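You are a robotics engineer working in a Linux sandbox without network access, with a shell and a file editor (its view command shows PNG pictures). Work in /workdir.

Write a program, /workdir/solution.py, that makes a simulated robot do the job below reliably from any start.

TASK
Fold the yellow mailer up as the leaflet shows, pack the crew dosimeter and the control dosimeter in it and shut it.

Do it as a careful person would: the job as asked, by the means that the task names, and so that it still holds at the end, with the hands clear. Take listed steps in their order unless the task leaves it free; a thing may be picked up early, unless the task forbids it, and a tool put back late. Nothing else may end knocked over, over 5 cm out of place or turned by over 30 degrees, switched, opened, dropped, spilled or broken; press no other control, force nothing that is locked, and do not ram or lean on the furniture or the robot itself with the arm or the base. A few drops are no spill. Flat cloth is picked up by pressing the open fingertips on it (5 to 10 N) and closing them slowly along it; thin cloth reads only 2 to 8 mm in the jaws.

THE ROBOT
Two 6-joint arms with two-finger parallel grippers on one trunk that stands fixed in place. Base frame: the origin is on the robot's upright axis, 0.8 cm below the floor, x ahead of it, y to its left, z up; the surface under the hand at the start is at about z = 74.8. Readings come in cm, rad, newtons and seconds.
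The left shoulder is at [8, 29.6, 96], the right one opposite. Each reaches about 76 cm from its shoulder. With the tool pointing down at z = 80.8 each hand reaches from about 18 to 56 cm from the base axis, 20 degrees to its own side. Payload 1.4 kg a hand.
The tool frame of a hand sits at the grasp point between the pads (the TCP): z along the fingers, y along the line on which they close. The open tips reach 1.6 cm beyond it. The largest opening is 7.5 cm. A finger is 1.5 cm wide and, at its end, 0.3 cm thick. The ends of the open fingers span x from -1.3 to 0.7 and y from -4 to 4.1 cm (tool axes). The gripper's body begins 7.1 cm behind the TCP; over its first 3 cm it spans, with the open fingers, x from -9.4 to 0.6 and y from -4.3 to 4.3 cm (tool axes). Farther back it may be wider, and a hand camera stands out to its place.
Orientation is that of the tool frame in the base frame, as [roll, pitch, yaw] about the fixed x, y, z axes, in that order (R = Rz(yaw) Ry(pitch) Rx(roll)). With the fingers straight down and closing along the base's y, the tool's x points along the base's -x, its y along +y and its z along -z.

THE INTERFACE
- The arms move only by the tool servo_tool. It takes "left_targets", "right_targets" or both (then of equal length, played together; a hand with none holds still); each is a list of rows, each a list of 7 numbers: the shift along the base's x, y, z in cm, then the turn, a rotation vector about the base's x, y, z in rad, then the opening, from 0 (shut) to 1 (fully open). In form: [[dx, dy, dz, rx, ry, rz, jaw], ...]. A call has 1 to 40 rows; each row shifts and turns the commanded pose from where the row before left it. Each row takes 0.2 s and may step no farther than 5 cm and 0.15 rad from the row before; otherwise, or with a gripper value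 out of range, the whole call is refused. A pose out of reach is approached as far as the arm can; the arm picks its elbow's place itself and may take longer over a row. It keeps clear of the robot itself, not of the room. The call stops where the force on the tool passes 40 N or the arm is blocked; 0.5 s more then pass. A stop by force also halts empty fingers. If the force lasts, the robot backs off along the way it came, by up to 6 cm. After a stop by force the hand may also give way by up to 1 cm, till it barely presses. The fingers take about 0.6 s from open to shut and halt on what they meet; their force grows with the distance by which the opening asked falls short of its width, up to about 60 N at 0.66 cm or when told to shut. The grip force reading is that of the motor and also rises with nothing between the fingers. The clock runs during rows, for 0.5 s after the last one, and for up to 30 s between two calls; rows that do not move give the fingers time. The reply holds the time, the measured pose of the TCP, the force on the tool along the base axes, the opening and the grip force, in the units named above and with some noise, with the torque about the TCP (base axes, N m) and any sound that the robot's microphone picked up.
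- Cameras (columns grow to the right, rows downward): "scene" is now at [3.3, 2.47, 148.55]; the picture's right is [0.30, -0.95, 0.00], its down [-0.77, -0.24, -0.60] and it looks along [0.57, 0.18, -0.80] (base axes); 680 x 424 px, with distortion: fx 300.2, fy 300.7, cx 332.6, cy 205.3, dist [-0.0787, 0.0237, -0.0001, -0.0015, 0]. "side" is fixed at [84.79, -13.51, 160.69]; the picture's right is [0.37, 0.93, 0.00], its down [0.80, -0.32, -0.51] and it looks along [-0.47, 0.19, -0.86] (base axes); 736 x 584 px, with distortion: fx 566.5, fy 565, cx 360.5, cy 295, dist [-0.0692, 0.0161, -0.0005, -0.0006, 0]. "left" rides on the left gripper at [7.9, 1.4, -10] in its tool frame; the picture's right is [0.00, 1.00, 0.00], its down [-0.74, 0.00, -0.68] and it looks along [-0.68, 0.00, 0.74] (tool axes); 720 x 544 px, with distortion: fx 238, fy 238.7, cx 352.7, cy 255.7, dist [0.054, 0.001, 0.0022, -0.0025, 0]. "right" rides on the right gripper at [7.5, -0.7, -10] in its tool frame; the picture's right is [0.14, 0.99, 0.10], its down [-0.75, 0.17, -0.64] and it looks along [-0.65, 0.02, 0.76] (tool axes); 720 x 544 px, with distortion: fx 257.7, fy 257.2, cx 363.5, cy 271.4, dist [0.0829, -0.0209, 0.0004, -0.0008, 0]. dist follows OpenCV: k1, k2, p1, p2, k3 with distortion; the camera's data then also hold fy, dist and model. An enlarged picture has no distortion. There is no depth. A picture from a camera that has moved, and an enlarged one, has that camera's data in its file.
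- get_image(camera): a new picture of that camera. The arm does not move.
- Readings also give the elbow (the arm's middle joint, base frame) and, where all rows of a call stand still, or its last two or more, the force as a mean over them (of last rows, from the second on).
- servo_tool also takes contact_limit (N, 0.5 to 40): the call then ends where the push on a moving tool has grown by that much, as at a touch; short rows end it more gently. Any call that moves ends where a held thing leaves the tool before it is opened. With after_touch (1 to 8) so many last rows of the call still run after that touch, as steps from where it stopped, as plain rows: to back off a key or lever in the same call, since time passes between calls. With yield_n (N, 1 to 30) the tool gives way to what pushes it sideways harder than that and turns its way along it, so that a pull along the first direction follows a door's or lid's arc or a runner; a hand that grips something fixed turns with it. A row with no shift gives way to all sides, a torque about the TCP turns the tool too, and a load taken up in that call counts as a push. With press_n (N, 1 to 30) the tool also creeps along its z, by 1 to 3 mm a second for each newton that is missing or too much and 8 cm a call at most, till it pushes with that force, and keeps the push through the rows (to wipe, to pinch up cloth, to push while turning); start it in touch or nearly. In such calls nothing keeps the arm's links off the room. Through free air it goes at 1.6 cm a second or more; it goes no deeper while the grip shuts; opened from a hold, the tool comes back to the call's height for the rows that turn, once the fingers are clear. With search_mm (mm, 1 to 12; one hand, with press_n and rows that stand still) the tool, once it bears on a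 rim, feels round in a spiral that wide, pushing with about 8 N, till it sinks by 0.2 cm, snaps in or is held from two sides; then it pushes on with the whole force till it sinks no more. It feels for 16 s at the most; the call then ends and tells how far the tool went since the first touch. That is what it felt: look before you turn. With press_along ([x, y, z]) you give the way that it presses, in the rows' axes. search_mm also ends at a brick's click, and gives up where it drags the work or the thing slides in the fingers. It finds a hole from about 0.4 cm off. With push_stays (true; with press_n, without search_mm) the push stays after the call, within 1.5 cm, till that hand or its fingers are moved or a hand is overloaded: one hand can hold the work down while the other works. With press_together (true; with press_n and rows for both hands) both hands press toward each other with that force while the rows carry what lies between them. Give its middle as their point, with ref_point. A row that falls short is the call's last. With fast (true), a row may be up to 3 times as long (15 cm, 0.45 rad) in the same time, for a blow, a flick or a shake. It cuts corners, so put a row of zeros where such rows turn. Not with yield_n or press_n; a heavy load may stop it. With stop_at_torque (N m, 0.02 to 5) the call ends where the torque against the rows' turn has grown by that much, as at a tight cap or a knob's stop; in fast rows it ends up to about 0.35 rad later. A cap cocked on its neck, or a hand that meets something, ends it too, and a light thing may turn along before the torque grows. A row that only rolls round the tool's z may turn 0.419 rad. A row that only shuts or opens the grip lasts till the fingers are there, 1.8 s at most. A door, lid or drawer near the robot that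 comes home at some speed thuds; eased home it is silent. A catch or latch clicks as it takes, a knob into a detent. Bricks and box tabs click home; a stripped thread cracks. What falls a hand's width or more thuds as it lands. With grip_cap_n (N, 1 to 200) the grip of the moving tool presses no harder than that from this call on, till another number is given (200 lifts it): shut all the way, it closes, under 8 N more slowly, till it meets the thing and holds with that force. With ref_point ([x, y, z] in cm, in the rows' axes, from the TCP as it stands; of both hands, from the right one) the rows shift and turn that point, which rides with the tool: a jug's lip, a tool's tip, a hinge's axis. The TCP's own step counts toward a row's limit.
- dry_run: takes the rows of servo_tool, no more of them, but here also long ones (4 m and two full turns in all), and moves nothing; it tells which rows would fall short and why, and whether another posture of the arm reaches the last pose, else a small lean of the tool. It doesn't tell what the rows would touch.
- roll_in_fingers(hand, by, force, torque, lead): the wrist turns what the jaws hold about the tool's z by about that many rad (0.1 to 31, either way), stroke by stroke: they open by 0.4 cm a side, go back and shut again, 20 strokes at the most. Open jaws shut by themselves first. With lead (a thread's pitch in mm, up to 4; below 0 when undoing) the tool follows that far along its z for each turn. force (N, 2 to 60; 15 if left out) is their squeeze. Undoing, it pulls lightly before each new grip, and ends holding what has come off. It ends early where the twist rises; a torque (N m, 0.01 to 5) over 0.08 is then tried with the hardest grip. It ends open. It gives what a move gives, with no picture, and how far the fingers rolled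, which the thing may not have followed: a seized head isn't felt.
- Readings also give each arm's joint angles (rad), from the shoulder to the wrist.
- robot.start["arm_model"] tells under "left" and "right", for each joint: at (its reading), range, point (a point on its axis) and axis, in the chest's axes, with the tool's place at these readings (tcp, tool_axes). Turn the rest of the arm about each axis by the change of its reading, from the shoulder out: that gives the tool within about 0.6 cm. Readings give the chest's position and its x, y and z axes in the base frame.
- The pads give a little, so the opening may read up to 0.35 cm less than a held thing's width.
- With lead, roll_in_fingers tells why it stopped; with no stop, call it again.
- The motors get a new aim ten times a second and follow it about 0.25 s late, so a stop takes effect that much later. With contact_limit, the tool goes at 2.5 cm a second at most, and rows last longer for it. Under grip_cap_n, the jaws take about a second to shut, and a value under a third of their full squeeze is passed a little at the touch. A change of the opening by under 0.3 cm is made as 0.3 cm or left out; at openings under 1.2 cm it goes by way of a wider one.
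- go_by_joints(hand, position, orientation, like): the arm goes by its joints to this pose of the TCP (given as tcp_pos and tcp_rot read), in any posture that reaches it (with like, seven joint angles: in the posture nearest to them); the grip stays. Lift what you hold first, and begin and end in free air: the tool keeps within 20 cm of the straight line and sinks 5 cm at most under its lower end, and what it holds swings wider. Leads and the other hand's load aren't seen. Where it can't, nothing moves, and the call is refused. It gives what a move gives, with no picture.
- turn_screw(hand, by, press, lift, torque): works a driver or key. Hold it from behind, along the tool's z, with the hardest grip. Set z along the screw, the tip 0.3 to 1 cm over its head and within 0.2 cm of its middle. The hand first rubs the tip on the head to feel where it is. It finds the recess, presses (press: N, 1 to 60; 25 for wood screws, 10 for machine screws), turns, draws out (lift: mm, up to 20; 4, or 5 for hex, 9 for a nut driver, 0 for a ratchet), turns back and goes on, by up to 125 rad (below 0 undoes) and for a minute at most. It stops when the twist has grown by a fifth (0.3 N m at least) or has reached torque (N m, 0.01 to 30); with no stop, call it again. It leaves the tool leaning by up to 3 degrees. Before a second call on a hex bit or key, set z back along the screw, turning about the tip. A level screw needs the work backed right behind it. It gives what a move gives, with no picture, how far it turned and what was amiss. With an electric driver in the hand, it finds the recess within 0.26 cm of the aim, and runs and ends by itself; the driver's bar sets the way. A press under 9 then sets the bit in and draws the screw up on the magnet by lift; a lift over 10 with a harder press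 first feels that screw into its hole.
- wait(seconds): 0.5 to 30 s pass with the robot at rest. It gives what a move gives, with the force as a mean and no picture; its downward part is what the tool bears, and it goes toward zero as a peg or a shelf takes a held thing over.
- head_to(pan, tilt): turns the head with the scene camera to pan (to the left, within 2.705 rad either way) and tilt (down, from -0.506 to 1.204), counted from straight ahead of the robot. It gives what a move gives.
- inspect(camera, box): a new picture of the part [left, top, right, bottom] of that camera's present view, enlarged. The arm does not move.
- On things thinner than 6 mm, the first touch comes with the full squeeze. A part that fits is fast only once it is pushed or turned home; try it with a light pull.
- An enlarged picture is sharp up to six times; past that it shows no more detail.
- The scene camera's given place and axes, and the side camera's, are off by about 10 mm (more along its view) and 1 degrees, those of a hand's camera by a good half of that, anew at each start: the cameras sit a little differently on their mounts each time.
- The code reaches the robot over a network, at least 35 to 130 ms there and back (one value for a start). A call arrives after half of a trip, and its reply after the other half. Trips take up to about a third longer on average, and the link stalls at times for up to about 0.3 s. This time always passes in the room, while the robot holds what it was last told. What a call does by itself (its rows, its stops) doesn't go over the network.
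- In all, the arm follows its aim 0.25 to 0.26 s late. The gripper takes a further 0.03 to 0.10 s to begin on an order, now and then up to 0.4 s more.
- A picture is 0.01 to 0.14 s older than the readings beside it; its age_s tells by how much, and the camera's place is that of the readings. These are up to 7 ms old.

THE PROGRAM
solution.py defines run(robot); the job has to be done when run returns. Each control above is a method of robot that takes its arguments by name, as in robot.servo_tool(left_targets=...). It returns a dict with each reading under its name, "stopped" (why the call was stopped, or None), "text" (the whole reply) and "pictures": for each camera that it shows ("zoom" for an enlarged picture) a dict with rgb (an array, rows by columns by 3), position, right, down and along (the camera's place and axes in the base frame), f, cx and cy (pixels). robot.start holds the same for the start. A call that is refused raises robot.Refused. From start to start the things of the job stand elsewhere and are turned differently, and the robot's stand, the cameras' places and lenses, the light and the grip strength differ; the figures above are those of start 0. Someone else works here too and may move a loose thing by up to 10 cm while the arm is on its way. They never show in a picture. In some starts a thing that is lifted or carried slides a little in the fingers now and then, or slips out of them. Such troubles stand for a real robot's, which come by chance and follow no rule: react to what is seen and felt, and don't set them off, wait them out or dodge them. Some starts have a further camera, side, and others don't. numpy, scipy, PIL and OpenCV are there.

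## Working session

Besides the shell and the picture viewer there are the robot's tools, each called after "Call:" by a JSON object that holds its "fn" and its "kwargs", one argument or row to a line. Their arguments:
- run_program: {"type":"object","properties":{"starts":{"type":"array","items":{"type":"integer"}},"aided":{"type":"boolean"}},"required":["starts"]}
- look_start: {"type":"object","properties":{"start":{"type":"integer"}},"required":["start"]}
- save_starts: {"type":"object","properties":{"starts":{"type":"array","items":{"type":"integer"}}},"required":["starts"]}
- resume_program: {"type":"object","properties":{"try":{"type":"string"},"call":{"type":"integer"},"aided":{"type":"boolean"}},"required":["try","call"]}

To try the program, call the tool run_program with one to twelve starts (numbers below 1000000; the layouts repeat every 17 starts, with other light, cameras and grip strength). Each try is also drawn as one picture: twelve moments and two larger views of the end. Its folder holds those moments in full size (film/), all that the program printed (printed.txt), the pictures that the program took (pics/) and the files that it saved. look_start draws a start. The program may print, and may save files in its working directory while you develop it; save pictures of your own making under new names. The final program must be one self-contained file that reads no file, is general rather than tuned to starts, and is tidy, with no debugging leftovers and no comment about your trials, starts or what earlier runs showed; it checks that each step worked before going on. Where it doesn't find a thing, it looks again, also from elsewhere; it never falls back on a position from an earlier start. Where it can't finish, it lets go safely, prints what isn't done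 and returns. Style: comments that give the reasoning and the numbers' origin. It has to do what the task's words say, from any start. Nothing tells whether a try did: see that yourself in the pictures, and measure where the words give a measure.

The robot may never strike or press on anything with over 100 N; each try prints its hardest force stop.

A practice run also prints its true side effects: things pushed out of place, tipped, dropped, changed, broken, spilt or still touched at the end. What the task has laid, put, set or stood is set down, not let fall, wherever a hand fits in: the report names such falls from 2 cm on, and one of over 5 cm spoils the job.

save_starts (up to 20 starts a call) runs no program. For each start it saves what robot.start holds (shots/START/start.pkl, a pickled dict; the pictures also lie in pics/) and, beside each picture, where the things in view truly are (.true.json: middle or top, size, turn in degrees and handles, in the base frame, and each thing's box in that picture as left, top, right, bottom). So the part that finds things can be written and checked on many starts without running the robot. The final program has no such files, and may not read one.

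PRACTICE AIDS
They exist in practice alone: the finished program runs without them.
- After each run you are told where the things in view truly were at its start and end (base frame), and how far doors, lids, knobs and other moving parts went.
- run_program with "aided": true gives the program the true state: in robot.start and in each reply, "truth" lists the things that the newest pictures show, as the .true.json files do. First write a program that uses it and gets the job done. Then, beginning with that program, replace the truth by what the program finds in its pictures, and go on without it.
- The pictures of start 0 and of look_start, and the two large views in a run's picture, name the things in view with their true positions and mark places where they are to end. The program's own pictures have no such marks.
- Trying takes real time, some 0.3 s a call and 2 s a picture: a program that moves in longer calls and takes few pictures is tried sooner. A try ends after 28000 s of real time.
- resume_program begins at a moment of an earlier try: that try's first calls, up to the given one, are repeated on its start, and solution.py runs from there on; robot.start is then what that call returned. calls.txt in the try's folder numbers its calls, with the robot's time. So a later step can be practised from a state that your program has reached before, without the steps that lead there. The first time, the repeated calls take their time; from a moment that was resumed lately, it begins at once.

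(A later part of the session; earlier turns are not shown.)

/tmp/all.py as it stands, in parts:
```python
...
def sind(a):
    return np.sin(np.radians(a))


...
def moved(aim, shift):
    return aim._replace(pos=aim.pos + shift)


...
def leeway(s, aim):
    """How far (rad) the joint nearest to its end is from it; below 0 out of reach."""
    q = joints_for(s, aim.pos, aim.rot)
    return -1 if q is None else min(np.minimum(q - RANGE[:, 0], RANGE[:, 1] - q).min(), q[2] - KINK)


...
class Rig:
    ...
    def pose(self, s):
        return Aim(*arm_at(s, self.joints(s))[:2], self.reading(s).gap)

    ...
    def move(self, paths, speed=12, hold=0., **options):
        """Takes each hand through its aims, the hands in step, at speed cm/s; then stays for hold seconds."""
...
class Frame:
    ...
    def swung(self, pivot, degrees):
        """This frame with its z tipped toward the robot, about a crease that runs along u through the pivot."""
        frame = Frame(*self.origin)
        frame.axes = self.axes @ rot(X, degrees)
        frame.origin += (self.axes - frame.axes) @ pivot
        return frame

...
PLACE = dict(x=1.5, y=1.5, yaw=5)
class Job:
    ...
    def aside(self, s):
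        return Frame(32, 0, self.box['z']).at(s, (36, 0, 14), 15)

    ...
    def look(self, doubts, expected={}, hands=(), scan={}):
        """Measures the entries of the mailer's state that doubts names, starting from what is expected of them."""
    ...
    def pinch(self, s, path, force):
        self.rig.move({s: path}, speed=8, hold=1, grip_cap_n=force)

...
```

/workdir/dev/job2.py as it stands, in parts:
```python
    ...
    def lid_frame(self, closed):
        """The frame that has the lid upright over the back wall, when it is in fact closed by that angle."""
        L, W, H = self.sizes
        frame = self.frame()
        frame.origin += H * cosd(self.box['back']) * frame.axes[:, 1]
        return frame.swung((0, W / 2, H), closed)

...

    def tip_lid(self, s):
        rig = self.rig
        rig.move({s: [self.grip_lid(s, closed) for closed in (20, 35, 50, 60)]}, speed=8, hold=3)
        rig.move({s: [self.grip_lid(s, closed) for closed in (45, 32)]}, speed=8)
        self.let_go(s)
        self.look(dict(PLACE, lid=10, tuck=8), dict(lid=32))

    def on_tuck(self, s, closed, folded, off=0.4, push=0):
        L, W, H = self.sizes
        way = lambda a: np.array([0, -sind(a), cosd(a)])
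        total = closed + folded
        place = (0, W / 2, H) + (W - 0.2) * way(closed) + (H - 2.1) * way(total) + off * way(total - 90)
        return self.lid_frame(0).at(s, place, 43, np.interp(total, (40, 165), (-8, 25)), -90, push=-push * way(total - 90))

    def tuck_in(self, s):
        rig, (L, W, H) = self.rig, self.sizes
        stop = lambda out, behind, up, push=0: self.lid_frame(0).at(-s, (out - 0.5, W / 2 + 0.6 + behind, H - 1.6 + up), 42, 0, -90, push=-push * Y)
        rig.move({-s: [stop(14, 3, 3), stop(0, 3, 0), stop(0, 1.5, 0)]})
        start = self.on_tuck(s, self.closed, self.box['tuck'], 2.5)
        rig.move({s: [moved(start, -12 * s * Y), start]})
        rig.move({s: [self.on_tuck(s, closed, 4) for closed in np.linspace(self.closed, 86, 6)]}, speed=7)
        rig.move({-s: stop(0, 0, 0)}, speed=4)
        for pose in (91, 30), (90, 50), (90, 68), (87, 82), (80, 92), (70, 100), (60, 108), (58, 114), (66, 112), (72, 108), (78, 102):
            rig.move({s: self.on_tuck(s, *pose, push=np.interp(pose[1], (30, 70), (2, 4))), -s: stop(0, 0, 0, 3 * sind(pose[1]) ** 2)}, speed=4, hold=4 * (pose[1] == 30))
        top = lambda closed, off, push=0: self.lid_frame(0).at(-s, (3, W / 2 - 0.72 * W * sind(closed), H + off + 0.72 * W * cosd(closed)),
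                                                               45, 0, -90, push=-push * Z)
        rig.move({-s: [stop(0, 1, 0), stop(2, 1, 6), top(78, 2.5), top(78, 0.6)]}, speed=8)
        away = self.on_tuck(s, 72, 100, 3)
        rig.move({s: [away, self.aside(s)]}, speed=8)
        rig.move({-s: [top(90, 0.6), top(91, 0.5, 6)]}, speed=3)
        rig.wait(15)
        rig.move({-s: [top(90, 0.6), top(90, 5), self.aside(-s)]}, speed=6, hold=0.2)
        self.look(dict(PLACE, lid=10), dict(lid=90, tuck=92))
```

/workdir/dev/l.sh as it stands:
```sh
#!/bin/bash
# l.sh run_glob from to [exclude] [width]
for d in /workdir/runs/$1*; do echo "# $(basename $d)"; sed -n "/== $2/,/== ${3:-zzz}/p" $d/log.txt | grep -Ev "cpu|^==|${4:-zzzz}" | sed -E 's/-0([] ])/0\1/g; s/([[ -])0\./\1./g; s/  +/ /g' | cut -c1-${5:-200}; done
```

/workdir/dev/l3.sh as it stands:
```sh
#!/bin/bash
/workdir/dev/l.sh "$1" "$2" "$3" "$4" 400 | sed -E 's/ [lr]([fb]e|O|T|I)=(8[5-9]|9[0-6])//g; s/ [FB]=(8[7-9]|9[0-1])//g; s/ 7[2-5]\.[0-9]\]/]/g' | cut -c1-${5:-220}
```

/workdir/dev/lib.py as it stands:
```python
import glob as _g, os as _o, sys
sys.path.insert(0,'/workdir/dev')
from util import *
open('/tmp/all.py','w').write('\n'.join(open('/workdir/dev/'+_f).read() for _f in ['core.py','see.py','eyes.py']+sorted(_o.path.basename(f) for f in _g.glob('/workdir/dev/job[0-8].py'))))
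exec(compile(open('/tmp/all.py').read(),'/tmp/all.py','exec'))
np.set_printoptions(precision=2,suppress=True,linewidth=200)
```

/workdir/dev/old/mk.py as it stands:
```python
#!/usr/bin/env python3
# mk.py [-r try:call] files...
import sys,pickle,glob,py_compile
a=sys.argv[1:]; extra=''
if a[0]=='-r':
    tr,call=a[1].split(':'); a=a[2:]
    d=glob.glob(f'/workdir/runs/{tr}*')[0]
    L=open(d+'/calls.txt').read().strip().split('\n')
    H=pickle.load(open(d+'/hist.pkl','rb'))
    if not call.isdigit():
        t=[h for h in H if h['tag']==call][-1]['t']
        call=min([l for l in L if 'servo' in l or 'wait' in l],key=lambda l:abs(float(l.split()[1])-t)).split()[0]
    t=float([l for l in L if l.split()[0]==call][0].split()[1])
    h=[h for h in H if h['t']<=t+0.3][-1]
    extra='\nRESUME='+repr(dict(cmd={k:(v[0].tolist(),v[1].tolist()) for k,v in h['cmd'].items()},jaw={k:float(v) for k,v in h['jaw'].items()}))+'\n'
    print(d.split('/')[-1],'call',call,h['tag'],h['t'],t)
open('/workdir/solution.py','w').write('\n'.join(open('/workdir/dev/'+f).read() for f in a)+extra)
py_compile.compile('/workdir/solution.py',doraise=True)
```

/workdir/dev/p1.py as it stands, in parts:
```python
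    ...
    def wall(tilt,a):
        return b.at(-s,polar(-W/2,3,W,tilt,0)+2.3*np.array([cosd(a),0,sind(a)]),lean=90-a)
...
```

```bash
cd /workdir/dev; python3 - <<'E'
p='job2.py'; t=open(p).read()
old=t[t.index("    def tip_lid"):t.index("    def on_tuck")]
t=t.replace(old,'''    def crease_tuck(self, s):
        """Pinches the tuck flap and bends it past square. The wrist turns only 75 degrees, so the lid leans back for the rest."""
        rig, (L, W, H) = self.rig, self.sizes

        def at(closed, total, up=0, gap=0):
            frame = self.lid_frame(closed).swung((0, W / 2, H + W - 0.2), total - closed)
            return frame.at(s, (L / 2 - 6.5 + up, W / 2, H + W + 1.1 + up), 32, 0, -90, gap)

        total = max(10, self.closed + self.box['tuck'])
        rig.move({s: [moved(at(self.closed, total, 5, 5), -8 * s * Y), at(self.closed, total, 5, 5), at(self.closed, total, 0, 5)]})
        self.pinch(s, [at(self.closed, total)], 200)
        rig.move({s: [at(-15, max(total, 25)), at(-30, 60), at(-30, 75)]}, speed=6, hold=1)
        closed = max(c for c in range(-20, 25, 5) if c == -20 or min(leeway(s, at(c, c + 42, up)) for up in (0, 4.5)) > 0.12)
        rig.move({s: [at(-20, 60), at(closed, closed + 42)]}, speed=6, hold=1)
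        rig.move({s: [at(closed - 12, closed + 38, up, gap) for up, gap in ((0, 0), (0, 4), (4.5, 4))] + [self.aside(s)]}, hold=0.2)
        self.look(dict(PLACE, lid=10, tuck=10), dict(lid=closed - 18, tuck=52))

''')
t=t.replace("""        rig.move({-s: [stop(14, 3, 3), stop(0, 3, 0), stop(0, 1.5, 0)]})
""","")
t=t.replace("""        rig.move({s: [self.on_tuck(s, closed, 4) for closed in np.linspace(self.closed, 86, 6)]}, speed=7)
""","""        for closed, folded in zip(np.linspace(self.closed, 48, 4), (62, 75, 80, 82)):
            rig.move({s: self.on_tuck(s, closed, folded, push=1.5)}, speed=6)
        rig.move({-s: [stop(14, 3, 3), stop(0, 3, 0), stop(0, 1.5, 0)]})
""")
t=t.replace("(91, 30), (90, 50), (90, 68), (87, 82), (80, 92), (70, 100), (60, 108), (58, 114)","(52, 98), (58, 112)")
t=t.replace("push=np.interp(pose[1], (30, 70), (2, 4))), -s: stop(0, 0, 0, 3 * sind(pose[1]) ** 2)}, speed=4, hold=4 * (pose[1] == 30))","push=3), -s: stop(0, 0, 0, 2)}, speed=4)")
t=t.replace("np.interp(total, (40, 165), (-8, 25))","np.interp(total, (60, 165), (0, 25))")
open(p,'w').write(t)
E
sed -i 's/tip_lid(1)/let_go(1+0) crease_tuck(1)/' steps.txt; python3 mock.py | grep -v raise_back; python3 mk.py -r '060_start17:tip_lid(1)' 'let_go(1+0)..'
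```

```text
fold_walls:17 0.1 (((18.4, 11.8, 5.8), 75, 35, 37), -1, array([0.71, 1.17, 0.92, 1.44, 1.99, 0.79]))
tuck_in:15 beam 0.9 ((15.6, 12.7, 5.7), 73, 35, 37)
060_start17 call 290 591.6 591.6
```

Call:
{"fn": "resume_program", "kwargs": {
  "try": "060_start17",
  "call": 290,
  "aided": true
}}

```text
start 17: the program ran to its end; ended at 681 s after 35 calls; force stops 0; side effects: none; picture: runs/063_start17/film.png
truly, at the start (base frame, cm): yellow mailer middle [38.9, 10.6, 74.9], turned -24.0 degrees; crew dosimeter middle [29.8, 34.0, 75.7], turned -125.0 degrees; yellow mailer inside top [39.1, 11.0, 75.0], turned -24.0 degrees; control dosimeter middle [36.5, -17.2, 75.7], turned 42.0 degrees; yellow mailer front wall middle [35.5, 3.0, 74.9], turned to 0.0 degrees (shut 90.0, open 0.0); yellow mailer left front ear middle [24.8, 7.9, 74.9], turned to -0.0 degrees (shut 90.0, open 0.0); yellow mailer left back ear middle [31.5, 22.9, 74.9], turned to 0.0 degrees (shut 90.0, open 0.0); yellow mailer left lid wing middle [36.2, 30.3, 74.9], turned to 0.0 degrees (shut 90.0, open 0.0); yellow mailer left outer wall middle [28.0, 15.5, 74.9], turned to -0.0 degrees (shut 90.0, open 0.0); yellow mailer left wall top middle [25.5, 16.6, 74.9], turned to 0.0 degrees (shut 90.0, open 0.0); yellow mailer right front ear middle [46.3, -1.7, 74.9], turned to -0.0 degrees (shut 90.0, open 0.0); yellow mailer left inner wall middle [23.1, 17.7, 74.9], turned to 0.0 degrees (shut 90.0, open 0.0); yellow mailer back wall middle [42.3, 18.3, 74.9], turned to -0.0 degrees (shut 90.0, open 0.0); yellow mailer lid middle [45.7, 25.8, 74.9], turned to -0.0 degrees (shut 90.0, open 0.0); yellow mailer right outer wall middle [49.8, 5.8, 74.9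], turned to 0.0 degrees (shut 90.0, open 0.0); yellow mailer tuck flap middle [48.9, 33.1, 74.9], turned to -0.0 degrees (shut 90.0, open 0.0)
truly, at the end (base frame, cm): yellow mailer middle [39.7, -1.7, 74.9], turned -74.0 degrees; crew dosimeter middle [41.2, 26.4, 75.7], turned -161.0 degrees; yellow mailer inside top [40.0, -1.6, 75.0], turned -74.0 degrees; control dosimeter middle [38.9, -3.9, 75.9], turned 16.0 degrees; yellow mailer right lid wing middle [41.8, -10.1, 81.5], turned to 87.4 degrees (shut 90.0, open 0.0); yellow mailer right wall top middle [42.2, -10.6, 79.8], turned to 86.9 degrees (shut 90.0, open 0.0); yellow mailer right outer wall middle [42.3, -10.8, 77.4], turned to 89.5 degrees (shut 90.0, open 0.0); yellow mailer right inner wall middle [42.2, -10.3, 77.4], turned to 93.1 degrees (shut 90.0, open 0.0); yellow mailer left lid wing middle [37.6, 8.5, 83.4], turned to -12.3 degrees (shut 90.0, open 0.0); yellow mailer right back ear middle [45.4, -9.6, 77.1], turned to 89.5 degrees (shut 90.0, open 0.0); yellow mailer tuck flap middle [33.8, -3.5, 85.9], turned to 35.6 degrees (shut 90.0, open 0.0); yellow mailer left wall top middle [37.1, 7.1, 79.8], turned to 88.1 degrees (shut 90.0, open 0.0); yellow mailer left outer wall middle [37.0, 7.3, 77.4], turned to 89.5 degrees (shut 90.0, open 0.0); yellow mailer left inner wall middle [37.1, 6.8, 77.4], turned to 91.1 degrees (shut 90.0, open 0.0); yellow mailer front wall middle [34.0, -3.4, 77.3], turned to 90.2 degrees (shut 90.0, open 0.0); yellow mailer lid middle [40.5, -1.5, 82.9], turned to 55.8 degrees (shut 90.0, open 0.0)
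truly, parts that move: yellow mailer front wall turns from 90 (shut) to 0 (open) degrees: 0 at the start, 0 to 90.2 on the way, 90.2 at the end; yellow mailer left front ear turns from 90 (shut) to 0 (open) degrees: -0 at the start, -0 to 89.5 on the way, 89.5 at the end; yellow mailer left back ear turns from 90 (shut) to 0 (open) degrees: 0 at the start, 0 to 89.5 on the way, 89.5 at the end; yellow mailer left lid wing turns from 90 (shut) to 0 (open) degrees: 0 at the start, -25.6 to 1.2 on the way, -12.3 at the end; yellow mailer left outer wall turns from 90 (shut) to 0 (open) degrees: -0 at the start, -0 to 89.5 on the way, 89.5 at the end; yellow mailer left wall top turns from 90 (shut) to 0 (open) degrees: 0 at the start, 0 to 88.2 on the way, 88.1 at the end; yellow mailer right front ear turns from 90 (shut) to 0 (open) degrees: -0 at the start, -0 to 89.5 on the way, 89.5 at the end; yellow mailer left inner wall turns from 90 (shut) to 0 (open) degrees: 0 at the start, 0 to 92.1 on the way, 91.1 at the end
DONE [39.7 -1.7 74.9] -74/0 F=90 tuck=36 lbe=90 lO=90 lT=88 lI=91 lW=-12 rbe=90 rO=90 rT=87 rI=93 rW=87
```

```bash
cd /workdir/dev; ./l3.sh 063 'crease' 'zzz' | sed -E 's/ [lr]W=(89|9[01])//g'
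```

```text
# 063_start17
605 crease_tuck:9 r e[-.2 -.1 -.2] F[-1 0 0] g5.0 :: [39.8 .5] -90/0 lid=2 tuck=4 rW=86
608 pinch:1 r e[-.1 .0 -.1] F[0 -1 0] g0.1 :: [39.5 .4] -89/0 lid=8 tuck=2 rW=86
612 crease_tuck:11 r e[.2 .3 1.5] F[-1 -1 3] g0.11 :: [45.4 1.0] -88/2 tuck=80 rW=86
615 crease_tuck:13 r e[.2 .2 .2] F[0 0 0] g0.1 :: [39.9 .6] -88/0 B=92 lid=17 tuck=45 rW=86
621 crease_tuck:14 r e[-.5 .1 -.5] F[-1 1 0] :: [39.9 .6] -88/0 rW=86
 LOOK crease_tuck:15 [349 395] [38.9 .1] -89/0 lid=6 tuck=51 rW=92 TRUE [39.9 .6] -88/0 tuck=41 rW=86
627 tuck_in:4 r e[-.4 -.0 -.3] F[-2 0 0] :: [39.9 .6] -88/0 lid=3 tuck=41 rW=86
628 tuck_in:6 r e[-.5 -.1 -1.0] F[2 1 2] :: [39.9 .6] -88/0 B=92 lid=15 tuck=46 rW=86
630 tuck_in:6 r e[-.0 .0 -.6] F[1 0 2] :: [39.9 .6] -88/0 B=92 lid=30 tuck=46 rW=86
631 tuck_in:6 r e[.2 -.0 -.4] F[1 1 2] :: [39.9 .6] -88/0 B=92 lid=46 tuck=45 rW=87
632 tuck_in:6 r e[.3 .0 -.3] F[2 0 0] :: [39.9 .6] -88/0 B=92 lid=61 tuck=42 lW=-6 rW=87
637 tuck_in:7 l e[-.1 1.9 -.5] F[2 -2 -1] :: [39.9 .6] -88/0 B=92 lid=61 tuck=42 lW=-6 rW=87
638 tuck_in:8 l e[.3 1.9 -.2] F[-1 2 2] :: [39.9 .6] -88/0 B=92 lid=61 tuck=42 lW=-6 rW=87
639 tuck_in:10 r e[.2 -.1 .1] F[-1 -1 2] l e[.2 1.8 -.2] F[4 0 1] :: [39.9 .7] -88/0 B=92 lid=67 tuck=41 lW=-10 rW=88
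640 tuck_in:10 r e[1.5 .4 1.2] F[1 0 1] l e[.2 1.9 -.2] F[1 -1 0] :: [39.9 .7] -88/0 B=92 lid=65 tuck=41 lW=-10 rW=88
641 tuck_in:10 r e[2.0 .6 1.6] F[0 -1 2] l e[.2 1.9 -.2] F[2 0 -1] :: [39.9 .7] -88/0 B=92 lid=71 tuck=41 lW=-14 rW=88
642 tuck_in:10 r e[2.2 .7 1.8] F[1 -1 3] l e[.2 1.9 -.2] F[2 1 1] :: [39.9 .7] -88/0 B=92 lid=77 tuck=41 lW=-18 rW=88
643 tuck_in:10 r e[2.2 .7 1.8] F[1 0 2] l e[.1 1.8 -.2] F[2 0 0] :: [39.9 .7] -88/0 B=92 lid=85 tuck=41 rW=88
647 tuck_in:13 l e[.3 1.8 .3] F[-1 0 2] :: [39.6 .6] -87/0 lid=85 tuck=41 lW=-24 rW=88
653 tuck_in:15 r e[-.3 .2 -.5] F[0 0 0] :: [40.1 -1.8] -76/0 B=92 lid=72 tuck=40 lW=-16 rW=88
656 tuck_in:16 l e[.3 1.7 .4] F[-2 1 8] :: [40.1 -1.8] -76/0 B=92 lid=87 tuck=36 lW=-25 rW=88
679 tuck_in:18 l e[-.0 1.5 .1] F[-1 0 0] :: [39.7 -1.7] -74/0 tuck=36 lW=-12 rW=87
 LOOK tuck_in:19 [291 368] [38.7 -2.2] 106/0 lid=89 tuck=92 rW=92 TRUE [39.7 -1.7] -74/0 tuck=36 lW=-12 rW=87
```

```bash
cd /workdir/dev
python3 - <<'E'
p='job2.py'; t=open(p).read()
t=t.replace("at(-30, 60), at(-30, 75)]}, speed=6, hold=1)","at(-40, 55), at(-42, 75)]}, speed=6, hold=2)")
t=t.replace("c + 42","c + 48").replace("closed + 42","closed + 48").replace("closed + 38","closed + 44").replace("tuck=52","tuck=60").replace("(62, 75, 80, 82)","(62, 70, 76, 82)")
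open(p,'w').write(t)
E
sed -i 's/crease_tuck(1)/take_front(-1-0) crease_tuck(1) let_go(-1*1)/' steps.txt; python3 mock.py | grep -v raise_back; python3 mk.py -r '059_start17' 'pack_both..'
```

```text
fold_walls:17 0.1 (((18.4, 11.8, 5.8), 75, 35, 37), -1, array([0.71, 1.17, 0.92, 1.44, 1.99, 0.79]))
tuck_in:15 beam 0.9 ((15.6, 12.7, 5.7), 73, 35, 37)
059_start17 call 226 454.9 454.9
```

Call:
{"fn": "resume_program", "kwargs": {
  "try": "059_start17",
  "call": 226,
  "aided": true
}}

```text
start 17: the program ran to its end; ended at 507 s after 32 calls; force stops 0; side effects: none; picture: runs/064_start17/film.png
truly, at the start (base frame, cm): yellow mailer middle [38.9, 10.6, 74.9], turned -24.0 degrees; crew dosimeter middle [29.8, 34.0, 75.7], turned -125.0 degrees; yellow mailer inside top [39.1, 11.0, 75.0], turned -24.0 degrees; control dosimeter middle [36.5, -17.2, 75.7], turned 42.0 degrees; yellow mailer front wall middle [35.5, 3.0, 74.9], turned to 0.0 degrees (shut 90.0, open 0.0); yellow mailer left front ear middle [24.8, 7.9, 74.9], turned to -0.0 degrees (shut 90.0, open 0.0); yellow mailer left back ear middle [31.5, 22.9, 74.9], turned to 0.0 degrees (shut 90.0, open 0.0); yellow mailer left lid wing middle [36.2, 30.3, 74.9], turned to 0.0 degrees (shut 90.0, open 0.0); yellow mailer left outer wall middle [28.0, 15.5, 74.9], turned to -0.0 degrees (shut 90.0, open 0.0); yellow mailer left wall top middle [25.5, 16.6, 74.9], turned to 0.0 degrees (shut 90.0, open 0.0); yellow mailer right front ear middle [46.3, -1.7, 74.9], turned to -0.0 degrees (shut 90.0, open 0.0); yellow mailer left inner wall middle [23.1, 17.7, 74.9], turned to 0.0 degrees (shut 90.0, open 0.0); yellow mailer back wall middle [42.3, 18.3, 74.9], turned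 to -0.0 degrees (shut 90.0, open 0.0); yellow mailer lid middle [45.7, 25.8, 74.9], turned to -0.0 degrees (shut 90.0, open 0.0); yellow mailer right outer wall middle [49.8, 5.8, 74.9], turned to 0.0 degrees (shut 90.0, open 0.0); yellow mailer tuck flap middle [48.9, 33.1, 74.9], turned to -0.0 degrees (shut 90.0, open 0.0)
truly, at the end (base frame, cm): yellow mailer middle [39.8, 1.1, 74.9], turned -89.0 degrees; crew dosimeter middle [40.4, 3.7, 75.9], turned -178.0 degrees; yellow mailer inside top [40.2, 1.1, 75.0], turned -89.0 degrees; control dosimeter middle [55.3, -21.2, 75.7], turned 25.0 degrees; yellow mailer right outer wall middle [40.0, -8.3, 77.4], turned to 89.5 degrees (shut 90.0, open 0.0); yellow mailer right front ear middle [36.6, -8.2, 77.2], turned to 89.5 degrees (shut 90.0, open 0.0); yellow mailer right wall top middle [40.0, -8.1, 79.8], turned to 87.1 degrees (shut 90.0, open 0.0); yellow mailer right inner wall middle [40.0, -7.9, 77.4], turned to 93.3 degrees (shut 90.0, open 0.0); yellow mailer right lid wing middle [46.4, -9.1, 85.8], turned to 0.1 degrees (shut 90.0, open 0.0); yellow mailer front wall middle [33.9, 1.0, 77.3], turned to 89.5 degrees (shut 90.0, open 0.0); yellow mailer back wall middle [45.7, 1.3, 77.3], turned to 89.3 degrees (shut 90.0, open 0.0); yellow mailer lid middle [46.2, 1.3, 85.6], turned to -3.8 degrees (shut 90.0, open 0.0); yellow mailer tuck flap middle [46.7, 1.3, 93.5], turned to 3.5 degrees (shut 90.0, open 0.0); yellow mailer left inner wall middle [39.6, 10.1, 77.4], turned to 92.1 degrees (shut 90.0, open 0.0); yellow mailer left front ear middle [36.2, 10.2, 77.2], turned to 89.5 degrees (shut 90.0, open 0.0); yellow mailer left wall top middle [39.5, 10.3, 79.8], turned to 88.2 degrees (shut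 90.0, open 0.0)
truly, parts that move: yellow mailer front wall turns from 90 (shut) to 0 (open) degrees: 0 at the start, 0 to 89.5 on the way, 89.5 at the end; yellow mailer left front ear turns from 90 (shut) to 0 (open) degrees: -0 at the start, -0 to 89.5 on the way, 89.5 at the end; yellow mailer left back ear turns from 90 (shut) to 0 (open) degrees: 0 at the start, 0 to 89.5 on the way, 89.5 at the end; yellow mailer left lid wing turns from 90 (shut) to 0 (open) degrees: 0 at the start, 0 to 0.4 on the way, 0.4 at the end; yellow mailer left outer wall turns from 90 (shut) to 0 (open) degrees: -0 at the start, -0 to 89.5 on the way, 89.5 at the end; yellow mailer left wall top turns from 90 (shut) to 0 (open) degrees: 0 at the start, 0 to 88.2 on the way, 88.2 at the end; yellow mailer right front ear turns from 90 (shut) to 0 (open) degrees: -0 at the start, -0 to 89.5 on the way, 89.5 at the end; yellow mailer left inner wall turns from 90 (shut) to 0 (open) degrees: 0 at the start, 0 to 92.1 on the way, 92.1 at the end
FAILED pack_both() the control dosimeter is not in the jaws [39.8 1.1 74.9] -89/0 F=90 B=89 lid=-4 tuck=4 lO=90 lT=88 lI=92 rO=90 rT=87 rI=93
```

```bash
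cd /workdir/dev; ./l3.sh 064 'take_front' 'zzz' | sed -E 's/ [lr]W=(8[89]|9[0-2])//g'
```

```text
# 064_start17
```

```bash
cd /workdir/dev; ./l3.sh 064 'pack_both' 'zzz' | tail -7; cat > dos.py <<'E'
import pickle,numpy as np,sys,glob
H=pickle.load(open(glob.glob(f'/workdir/runs/{sys.argv[1]}*')[0]+'/hist.pkl','rb')); a,b=float(sys.argv[2]),float(sys.argv[3]); s=int(sys.argv[4])
for h in H:
    if a<h['t']<b: print(h['tag'],round(h['t']),*[f"{t['name'][:4]}{t['centre']} {t.get('yaw')}/{t.get('tilt')}" for t in h['truth'] or [] if 'dosim' in t['name']], np.round(h['pose'][s][1]+1.6*h['pose'][s][2][:,2],1))
E
python3 dos.py 064 490 520 1
```

```text
 LOOK pack:34 [389 399] [38.9 .6] -89/0 lid=-3 tuck=3 TRUE [39.8 1.1] -89/0 lid=-4 tuck=4
497 pack:10 r e[-.1 .2 .1] F[-1 0 0] g7.5 :: [39.8 1.1] -89/0 lid=-4 tuck=4
498 pack:16 r e[.1 .3 .2] F[1 0 0] g7.5 :: [39.8 1.1] -89/0 lid=-4 tuck=4
503 pinch:1 r e[.0 .2 .0] F[0 0 3] g4.48 :: [39.8 1.1] -89/0 lid=-4 tuck=4
506 move:27 l e[-.1 -.1 .0] F[0 0 0] r e[-.1 -.0 -.2] F[2 0 0] g0.09 :: [39.8 1.1] -89/0 lid=-4 tuck=4
506 carry:3 r e[-.1 -.0 -.2] F[2 0 0] g0.09 :: [39.8 1.1] -89/0 lid=-4 tuck=4
FAILED the control dosimeter is not in the jaws
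pack:33 493 crew[40.4, 3.7, 75.9] -178.0/0 cont[57.4, -21.6, 75.7] 29.0/0 [ 32.  -35.8  88.6]
pack:10 497 crew[40.4, 3.7, 75.9] -178.0/0 cont[57.4, -21.6, 75.7] 29.0/0 [ 55.1 -22.8  81.7]
pack:16 498 crew[40.4, 3.7, 75.9] -178.0/0 cont[57.4, -21.6, 75.7] 29.0/0 [ 54.9 -22.8  75.8]
pinch:1 503 crew[40.4, 3.7, 75.9] -178.0/0 cont[57.4, -21.5, 75.7] 28.0/0 [ 54.9 -23.   75.6]
move:27 506 crew[40.4, 3.7, 75.9] -178.0/0 cont[55.3, -21.2, 75.7] 25.0/0 [ 37.8 -17.9  77.8]
carry:3 506 crew[40.4, 3.7, 75.9] -178.0/0 cont[55.3, -21.2, 75.7] 25.0/0 [ 37.8 -17.9  77.8]
```

```bash
cd /workdir/dev && wc -l *.py && cat core.py
```

```text
    28 aid.py
    60 an_f.py
    30 an_g.py
    23 an_k.py
    89 base.py
    44 col.py
   195 core.py
     4 dos.py
   107 eyes.py
     9 geo.py
    92 harness.py
   304 job0.py
   127 job1.py
   137 job2.py
    45 kin.py
     6 lib.py
    11 m.py
    24 mk.py
    40 mock.py
    35 model.py
    45 p1.py
    53 p2.py
   283 see.py
    59 steps.py
    10 t_dos.py
    20 t_map.py
    20 util.py
    22 x_touch.py
  1922 total
"""Folds the yellow mailer, packs both dosimeters in it and shuts it.

Lengths are in cm, forces in N and angles in degrees, except the joints' (rad).
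A hand, and the mailer's end that it works on, is named by a sign s: +1 right, -1 left.
"""
import re
from collections import namedtuple
from itertools import product

import cv2
import numpy as np
from scipy.optimize import least_squares
from scipy.spatial.transform import Rotation

X, Y, Z = np.eye(3)
SIDES = (-1, 1)
HAND = {-1: 'left', 1: 'right'}


class Failed(Exception):
    """A step did not work."""


def unit(v):
    return np.asarray(v, float) / np.linalg.norm(v)


def sind(a):
    return np.sin(np.radians(a))


def cosd(a):
    return np.cos(np.radians(a))


def wrap(a):
    return (a + 180) % 360 - 180


def turn(rotvec):
    return cv2.Rodrigues(np.asarray(rotvec, float))[0]


def rotvec(R):
    return Rotation.from_matrix(R).as_rotvec()


def rot(axis, degrees):
    return turn(unit(axis) * np.radians(degrees))


# ---------------------------------------------------------------- the arms

# Links and joint ranges are those of robot.start['arm_model'].
UPPER, FORE, KINK, WRIST, ASIDE, TOOL = 26.4, 25.22, 0.240, 7.39, 4.4, 16.63
RANGE = np.array([[-2.583, 3.019], [-1.536, 2.059], [0.035, 3.054],
                  [-1.536, 1.536], [0.035, 3.107], [-2.059, 2.059]])
STIFFNESS = np.array([80, 80, 80, 10, 10, 10.])  # N m for each rad that a joint lags its command
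TIP = 1.6  # from the TCP to the fingertips

# Where the TCP is to be, how wide the jaws are, and with what force the fingertips push there.
Aim = namedtuple('Aim', 'pos rot gap push', defaults=(0., np.zeros(3)))


def moved(aim, shift):
    return aim._replace(pos=aim.pos + shift)


def between(a, b, share):
    return Aim(a.pos + share * (b.pos - a.pos), turn(share * rotvec(b.rot @ a.rot.T)) @ a.rot, a.gap + share * (b.gap - a.gap))


def shoulder(s):
    return np.array([6., -30. * s, 96.])


def joints_for(s, pos, R):
    """The joint angles for a pose of the TCP, or None where it is too far."""
    x, _, z = R.T
    wrist = pos - ASIDE * x - TOOL * z - shoulder(s)
    out = unit(wrist * [1, 1, 0])
    across = np.cross(Z, out)
    link = unit(z - across * (z @ across))
    r, h = (wrist - WRIST * link) @ out - 2, (wrist - WRIST * link)[2]
    span = np.hypot(r, h)
    if not 3 < span < UPPER + FORE:
        return None
    upper = np.arctan2(h, r) + np.arccos((UPPER ** 2 + span ** 2 - FORE ** 2) / (2 * UPPER * span))
    fore = np.arctan2(h - UPPER * np.sin(upper), r - UPPER * np.cos(upper))
    bend = (fore - np.arctan2(link[2], link @ out) - KINK + np.pi) % (2 * np.pi) - np.pi
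    x0 = np.cross(across, link)
    return np.array([s * np.arctan2(out[1], out[0]), np.pi / 2 - upper, upper - fore + KINK, bend,
                     np.pi / 2 - s * np.arcsin(z @ across), s * np.arctan2(np.cross(x0, x) @ z, x0 @ x)])


def arm_at(s, q):
    """The TCP's pose, the Jacobian and the joints' places for these joint angles."""
    out = np.array([np.cos(q[0]), s * np.sin(q[0]), 0])
    across = np.cross(Z, out)
    slopes = np.pi / 2 - np.cumsum([q[1], q[2] - KINK, q[3] + KINK])
    upper, fore, link = (np.cos(a) * out + np.sin(a) * Z for a in slopes)
    places = np.cumsum([shoulder(s), 2 * out, UPPER * upper, FORE * fore, WRIST * link, 0 * Z], axis=0)
    x0 = np.cross(across, link)
    z = np.sin(q[4]) * link + s * np.cos(q[4]) * across
    x = np.cos(q[5]) * x0 + s * np.sin(q[5]) * np.cross(z, x0)
    pos = places[-1] + ASIDE * x + TOOL * z
    axes = np.array([s * Z, across, across, across, s * x0, s * z])
    return pos, np.c_[x, np.cross(z, x), z], np.r_[np.cross(axes, pos - places).T, axes.T], places


def leeway(s, aim):
    """How far (rad) the joint nearest to its end is from it; below 0 out of reach."""
    q = joints_for(s, aim.pos, aim.rot)
    return -1 if q is None else min(np.minimum(q - RANGE[:, 0], RANGE[:, 1] - q).min(), q[2] - KINK)


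def sag(q):
    """Elbow and wrist bend past their motors, by up to 0.9 and 0.7 degrees, as the weight beyond reaches out."""
    return np.radians([0, 0, 0.9 * np.sin(q[1] + q[2] - KINK), 0.7 * np.sin(q[1] + q[2] + q[3]), 0, 0])


class Rig:
    """The two arms, moved and read in true poses: the joints' offsets are taken out both ways."""

    def __init__(self, robot):
        self.robot, self.reply = robot, robot.start
        self.heard = 0  # clicks
        self.offsets = {s: np.zeros(6) for s in SIDES}
        self.sent = {s: self.reading(s) for s in SIDES}
        self.aim = {s: self.pose(s) for s in SIDES}

    def reading(self, s):
        R = Rotation.from_euler('xyz', self.reply[HAND[s] + '_tcp_rot']).as_matrix()
        gap = float(np.clip(self.reply[HAND[s] + '_finger_gap'], 0, 7.5))
        return Aim(np.array(self.reply[HAND[s] + '_tcp_pos'], float), R, gap)

    def joints(self, s):
        q = joints_for(s, *self.reading(s)[:2])
        if q is None:
            raise Failed(f'the {HAND[s]} arm is at the end of its reach')
        return q + self.offsets[s] + sag(q)

    def pose(self, s):
        return Aim(*arm_at(s, self.joints(s))[:2], self.reading(s).gap)

    def tip(self, s):
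        pose = self.pose(s)
        return pose.pos + TIP * pose.rot[:, 2]

    def force(self, s):
        return np.array(self.reply[HAND[s] + '_contact_force'], float)

    def command(self, s, aim):
        """The joints are springs, so a push is asked for by commanding each past its place by torque / stiffness."""
        q = joints_for(s, aim.pos, aim.rot)
        if q is None:
            raise Failed(f'a place is out of the {HAND[s]} hand\'s reach')
        torque = arm_at(s, q)[2].T @ np.r_[aim.push, np.cross(TIP * aim.rot[:, 2], aim.push)] / 100
        return Aim(*arm_at(s, q - self.offsets[s] - sag(q) + torque / STIFFNESS)[:2], aim.gap)

    def move(self, paths, speed=12, hold=0., **options):
        """Takes each hand through its aims, the hands in step, at speed cm/s; then stays for hold seconds."""
        paths = {s: [path] if isinstance(path, Aim) else path for s, path in paths.items()}
        stages = [{s: path[min(i, len(path) - 1)] for s, path in paths.items()} for i in range(max(map(len, paths.values())))]
        track, stage_of = [{s: self.sent[s] for s in paths}], []
        for i, stage in enumerate(stages):
            legs = {s: (track[-1][s], self.command(s, aim)) for s, aim in stage.items()}
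            n = 1 + int(max(max(np.linalg.norm(b.pos - a.pos) / (0.2 * speed), np.linalg.norm(rotvec(b.rot @ a.rot.T)) / 0.13,
                                abs(b.gap - a.gap) / 2.3) for a, b in legs.values()))
            shares = [*np.arange(1, n + 1) / n] + [1] * round(hold / 0.2) * (stage is stages[-1])
            track += [{s: between(a, b, t) for s, (a, b) in legs.items()} for t in shares]
            stage_of += [i] * len(shares)
        for first in range(0, len(stage_of), 40):
            part = track[first:first + 41]
            rows = {HAND[s] + '_targets': [[*(b[s].pos - a[s].pos), *rotvec(b[s].rot @ a[s].rot.T), np.clip(b[s].gap / 7.5, 0, 1)]
                                           for a, b in zip(part, part[1:])] for s in paths}
            self.reply = self.robot.servo_tool(**{k: np.array(v).tolist() for k, v in rows.items()}, **options)
            self.sent.update(part[-1])
            self.heard += self.reply['text'].count('click')
            stopped = self.reply['stopped']
            if stopped or 'out of reach' in self.reply['text']:
                # The robot then counts further rows from where the hands really are.
                halted = SIDES if stopped else paths
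                self.sent.update({s: self.reading(s)._replace(gap=self.sent[s].gap) for s in halted})
                if stopped and 'left the tool' in stopped:  # card that gives way counts as lost, too: the caller judges
                    row = first + int((re.findall(r'row (\d+)', self.reply['text']) or [1])[0]) - 1
                    rest = [{**self.aim, **stage} for stage in stages[stage_of[min(row, len(stage_of) - 1)]:]]
                    return self.move({s: [stage[s] for stage in rest] for s in SIDES}, speed, hold, **options)
                self.aim.update({s: self.pose(s)._replace(gap=self.sent[s].gap) for s in halted})
                raise Failed(f'a move fell short ({stopped or "out of reach"})')
        self.aim.update(stages[-1])

    def wait(self, seconds):
        self.reply = self.robot.wait(seconds=seconds)
```

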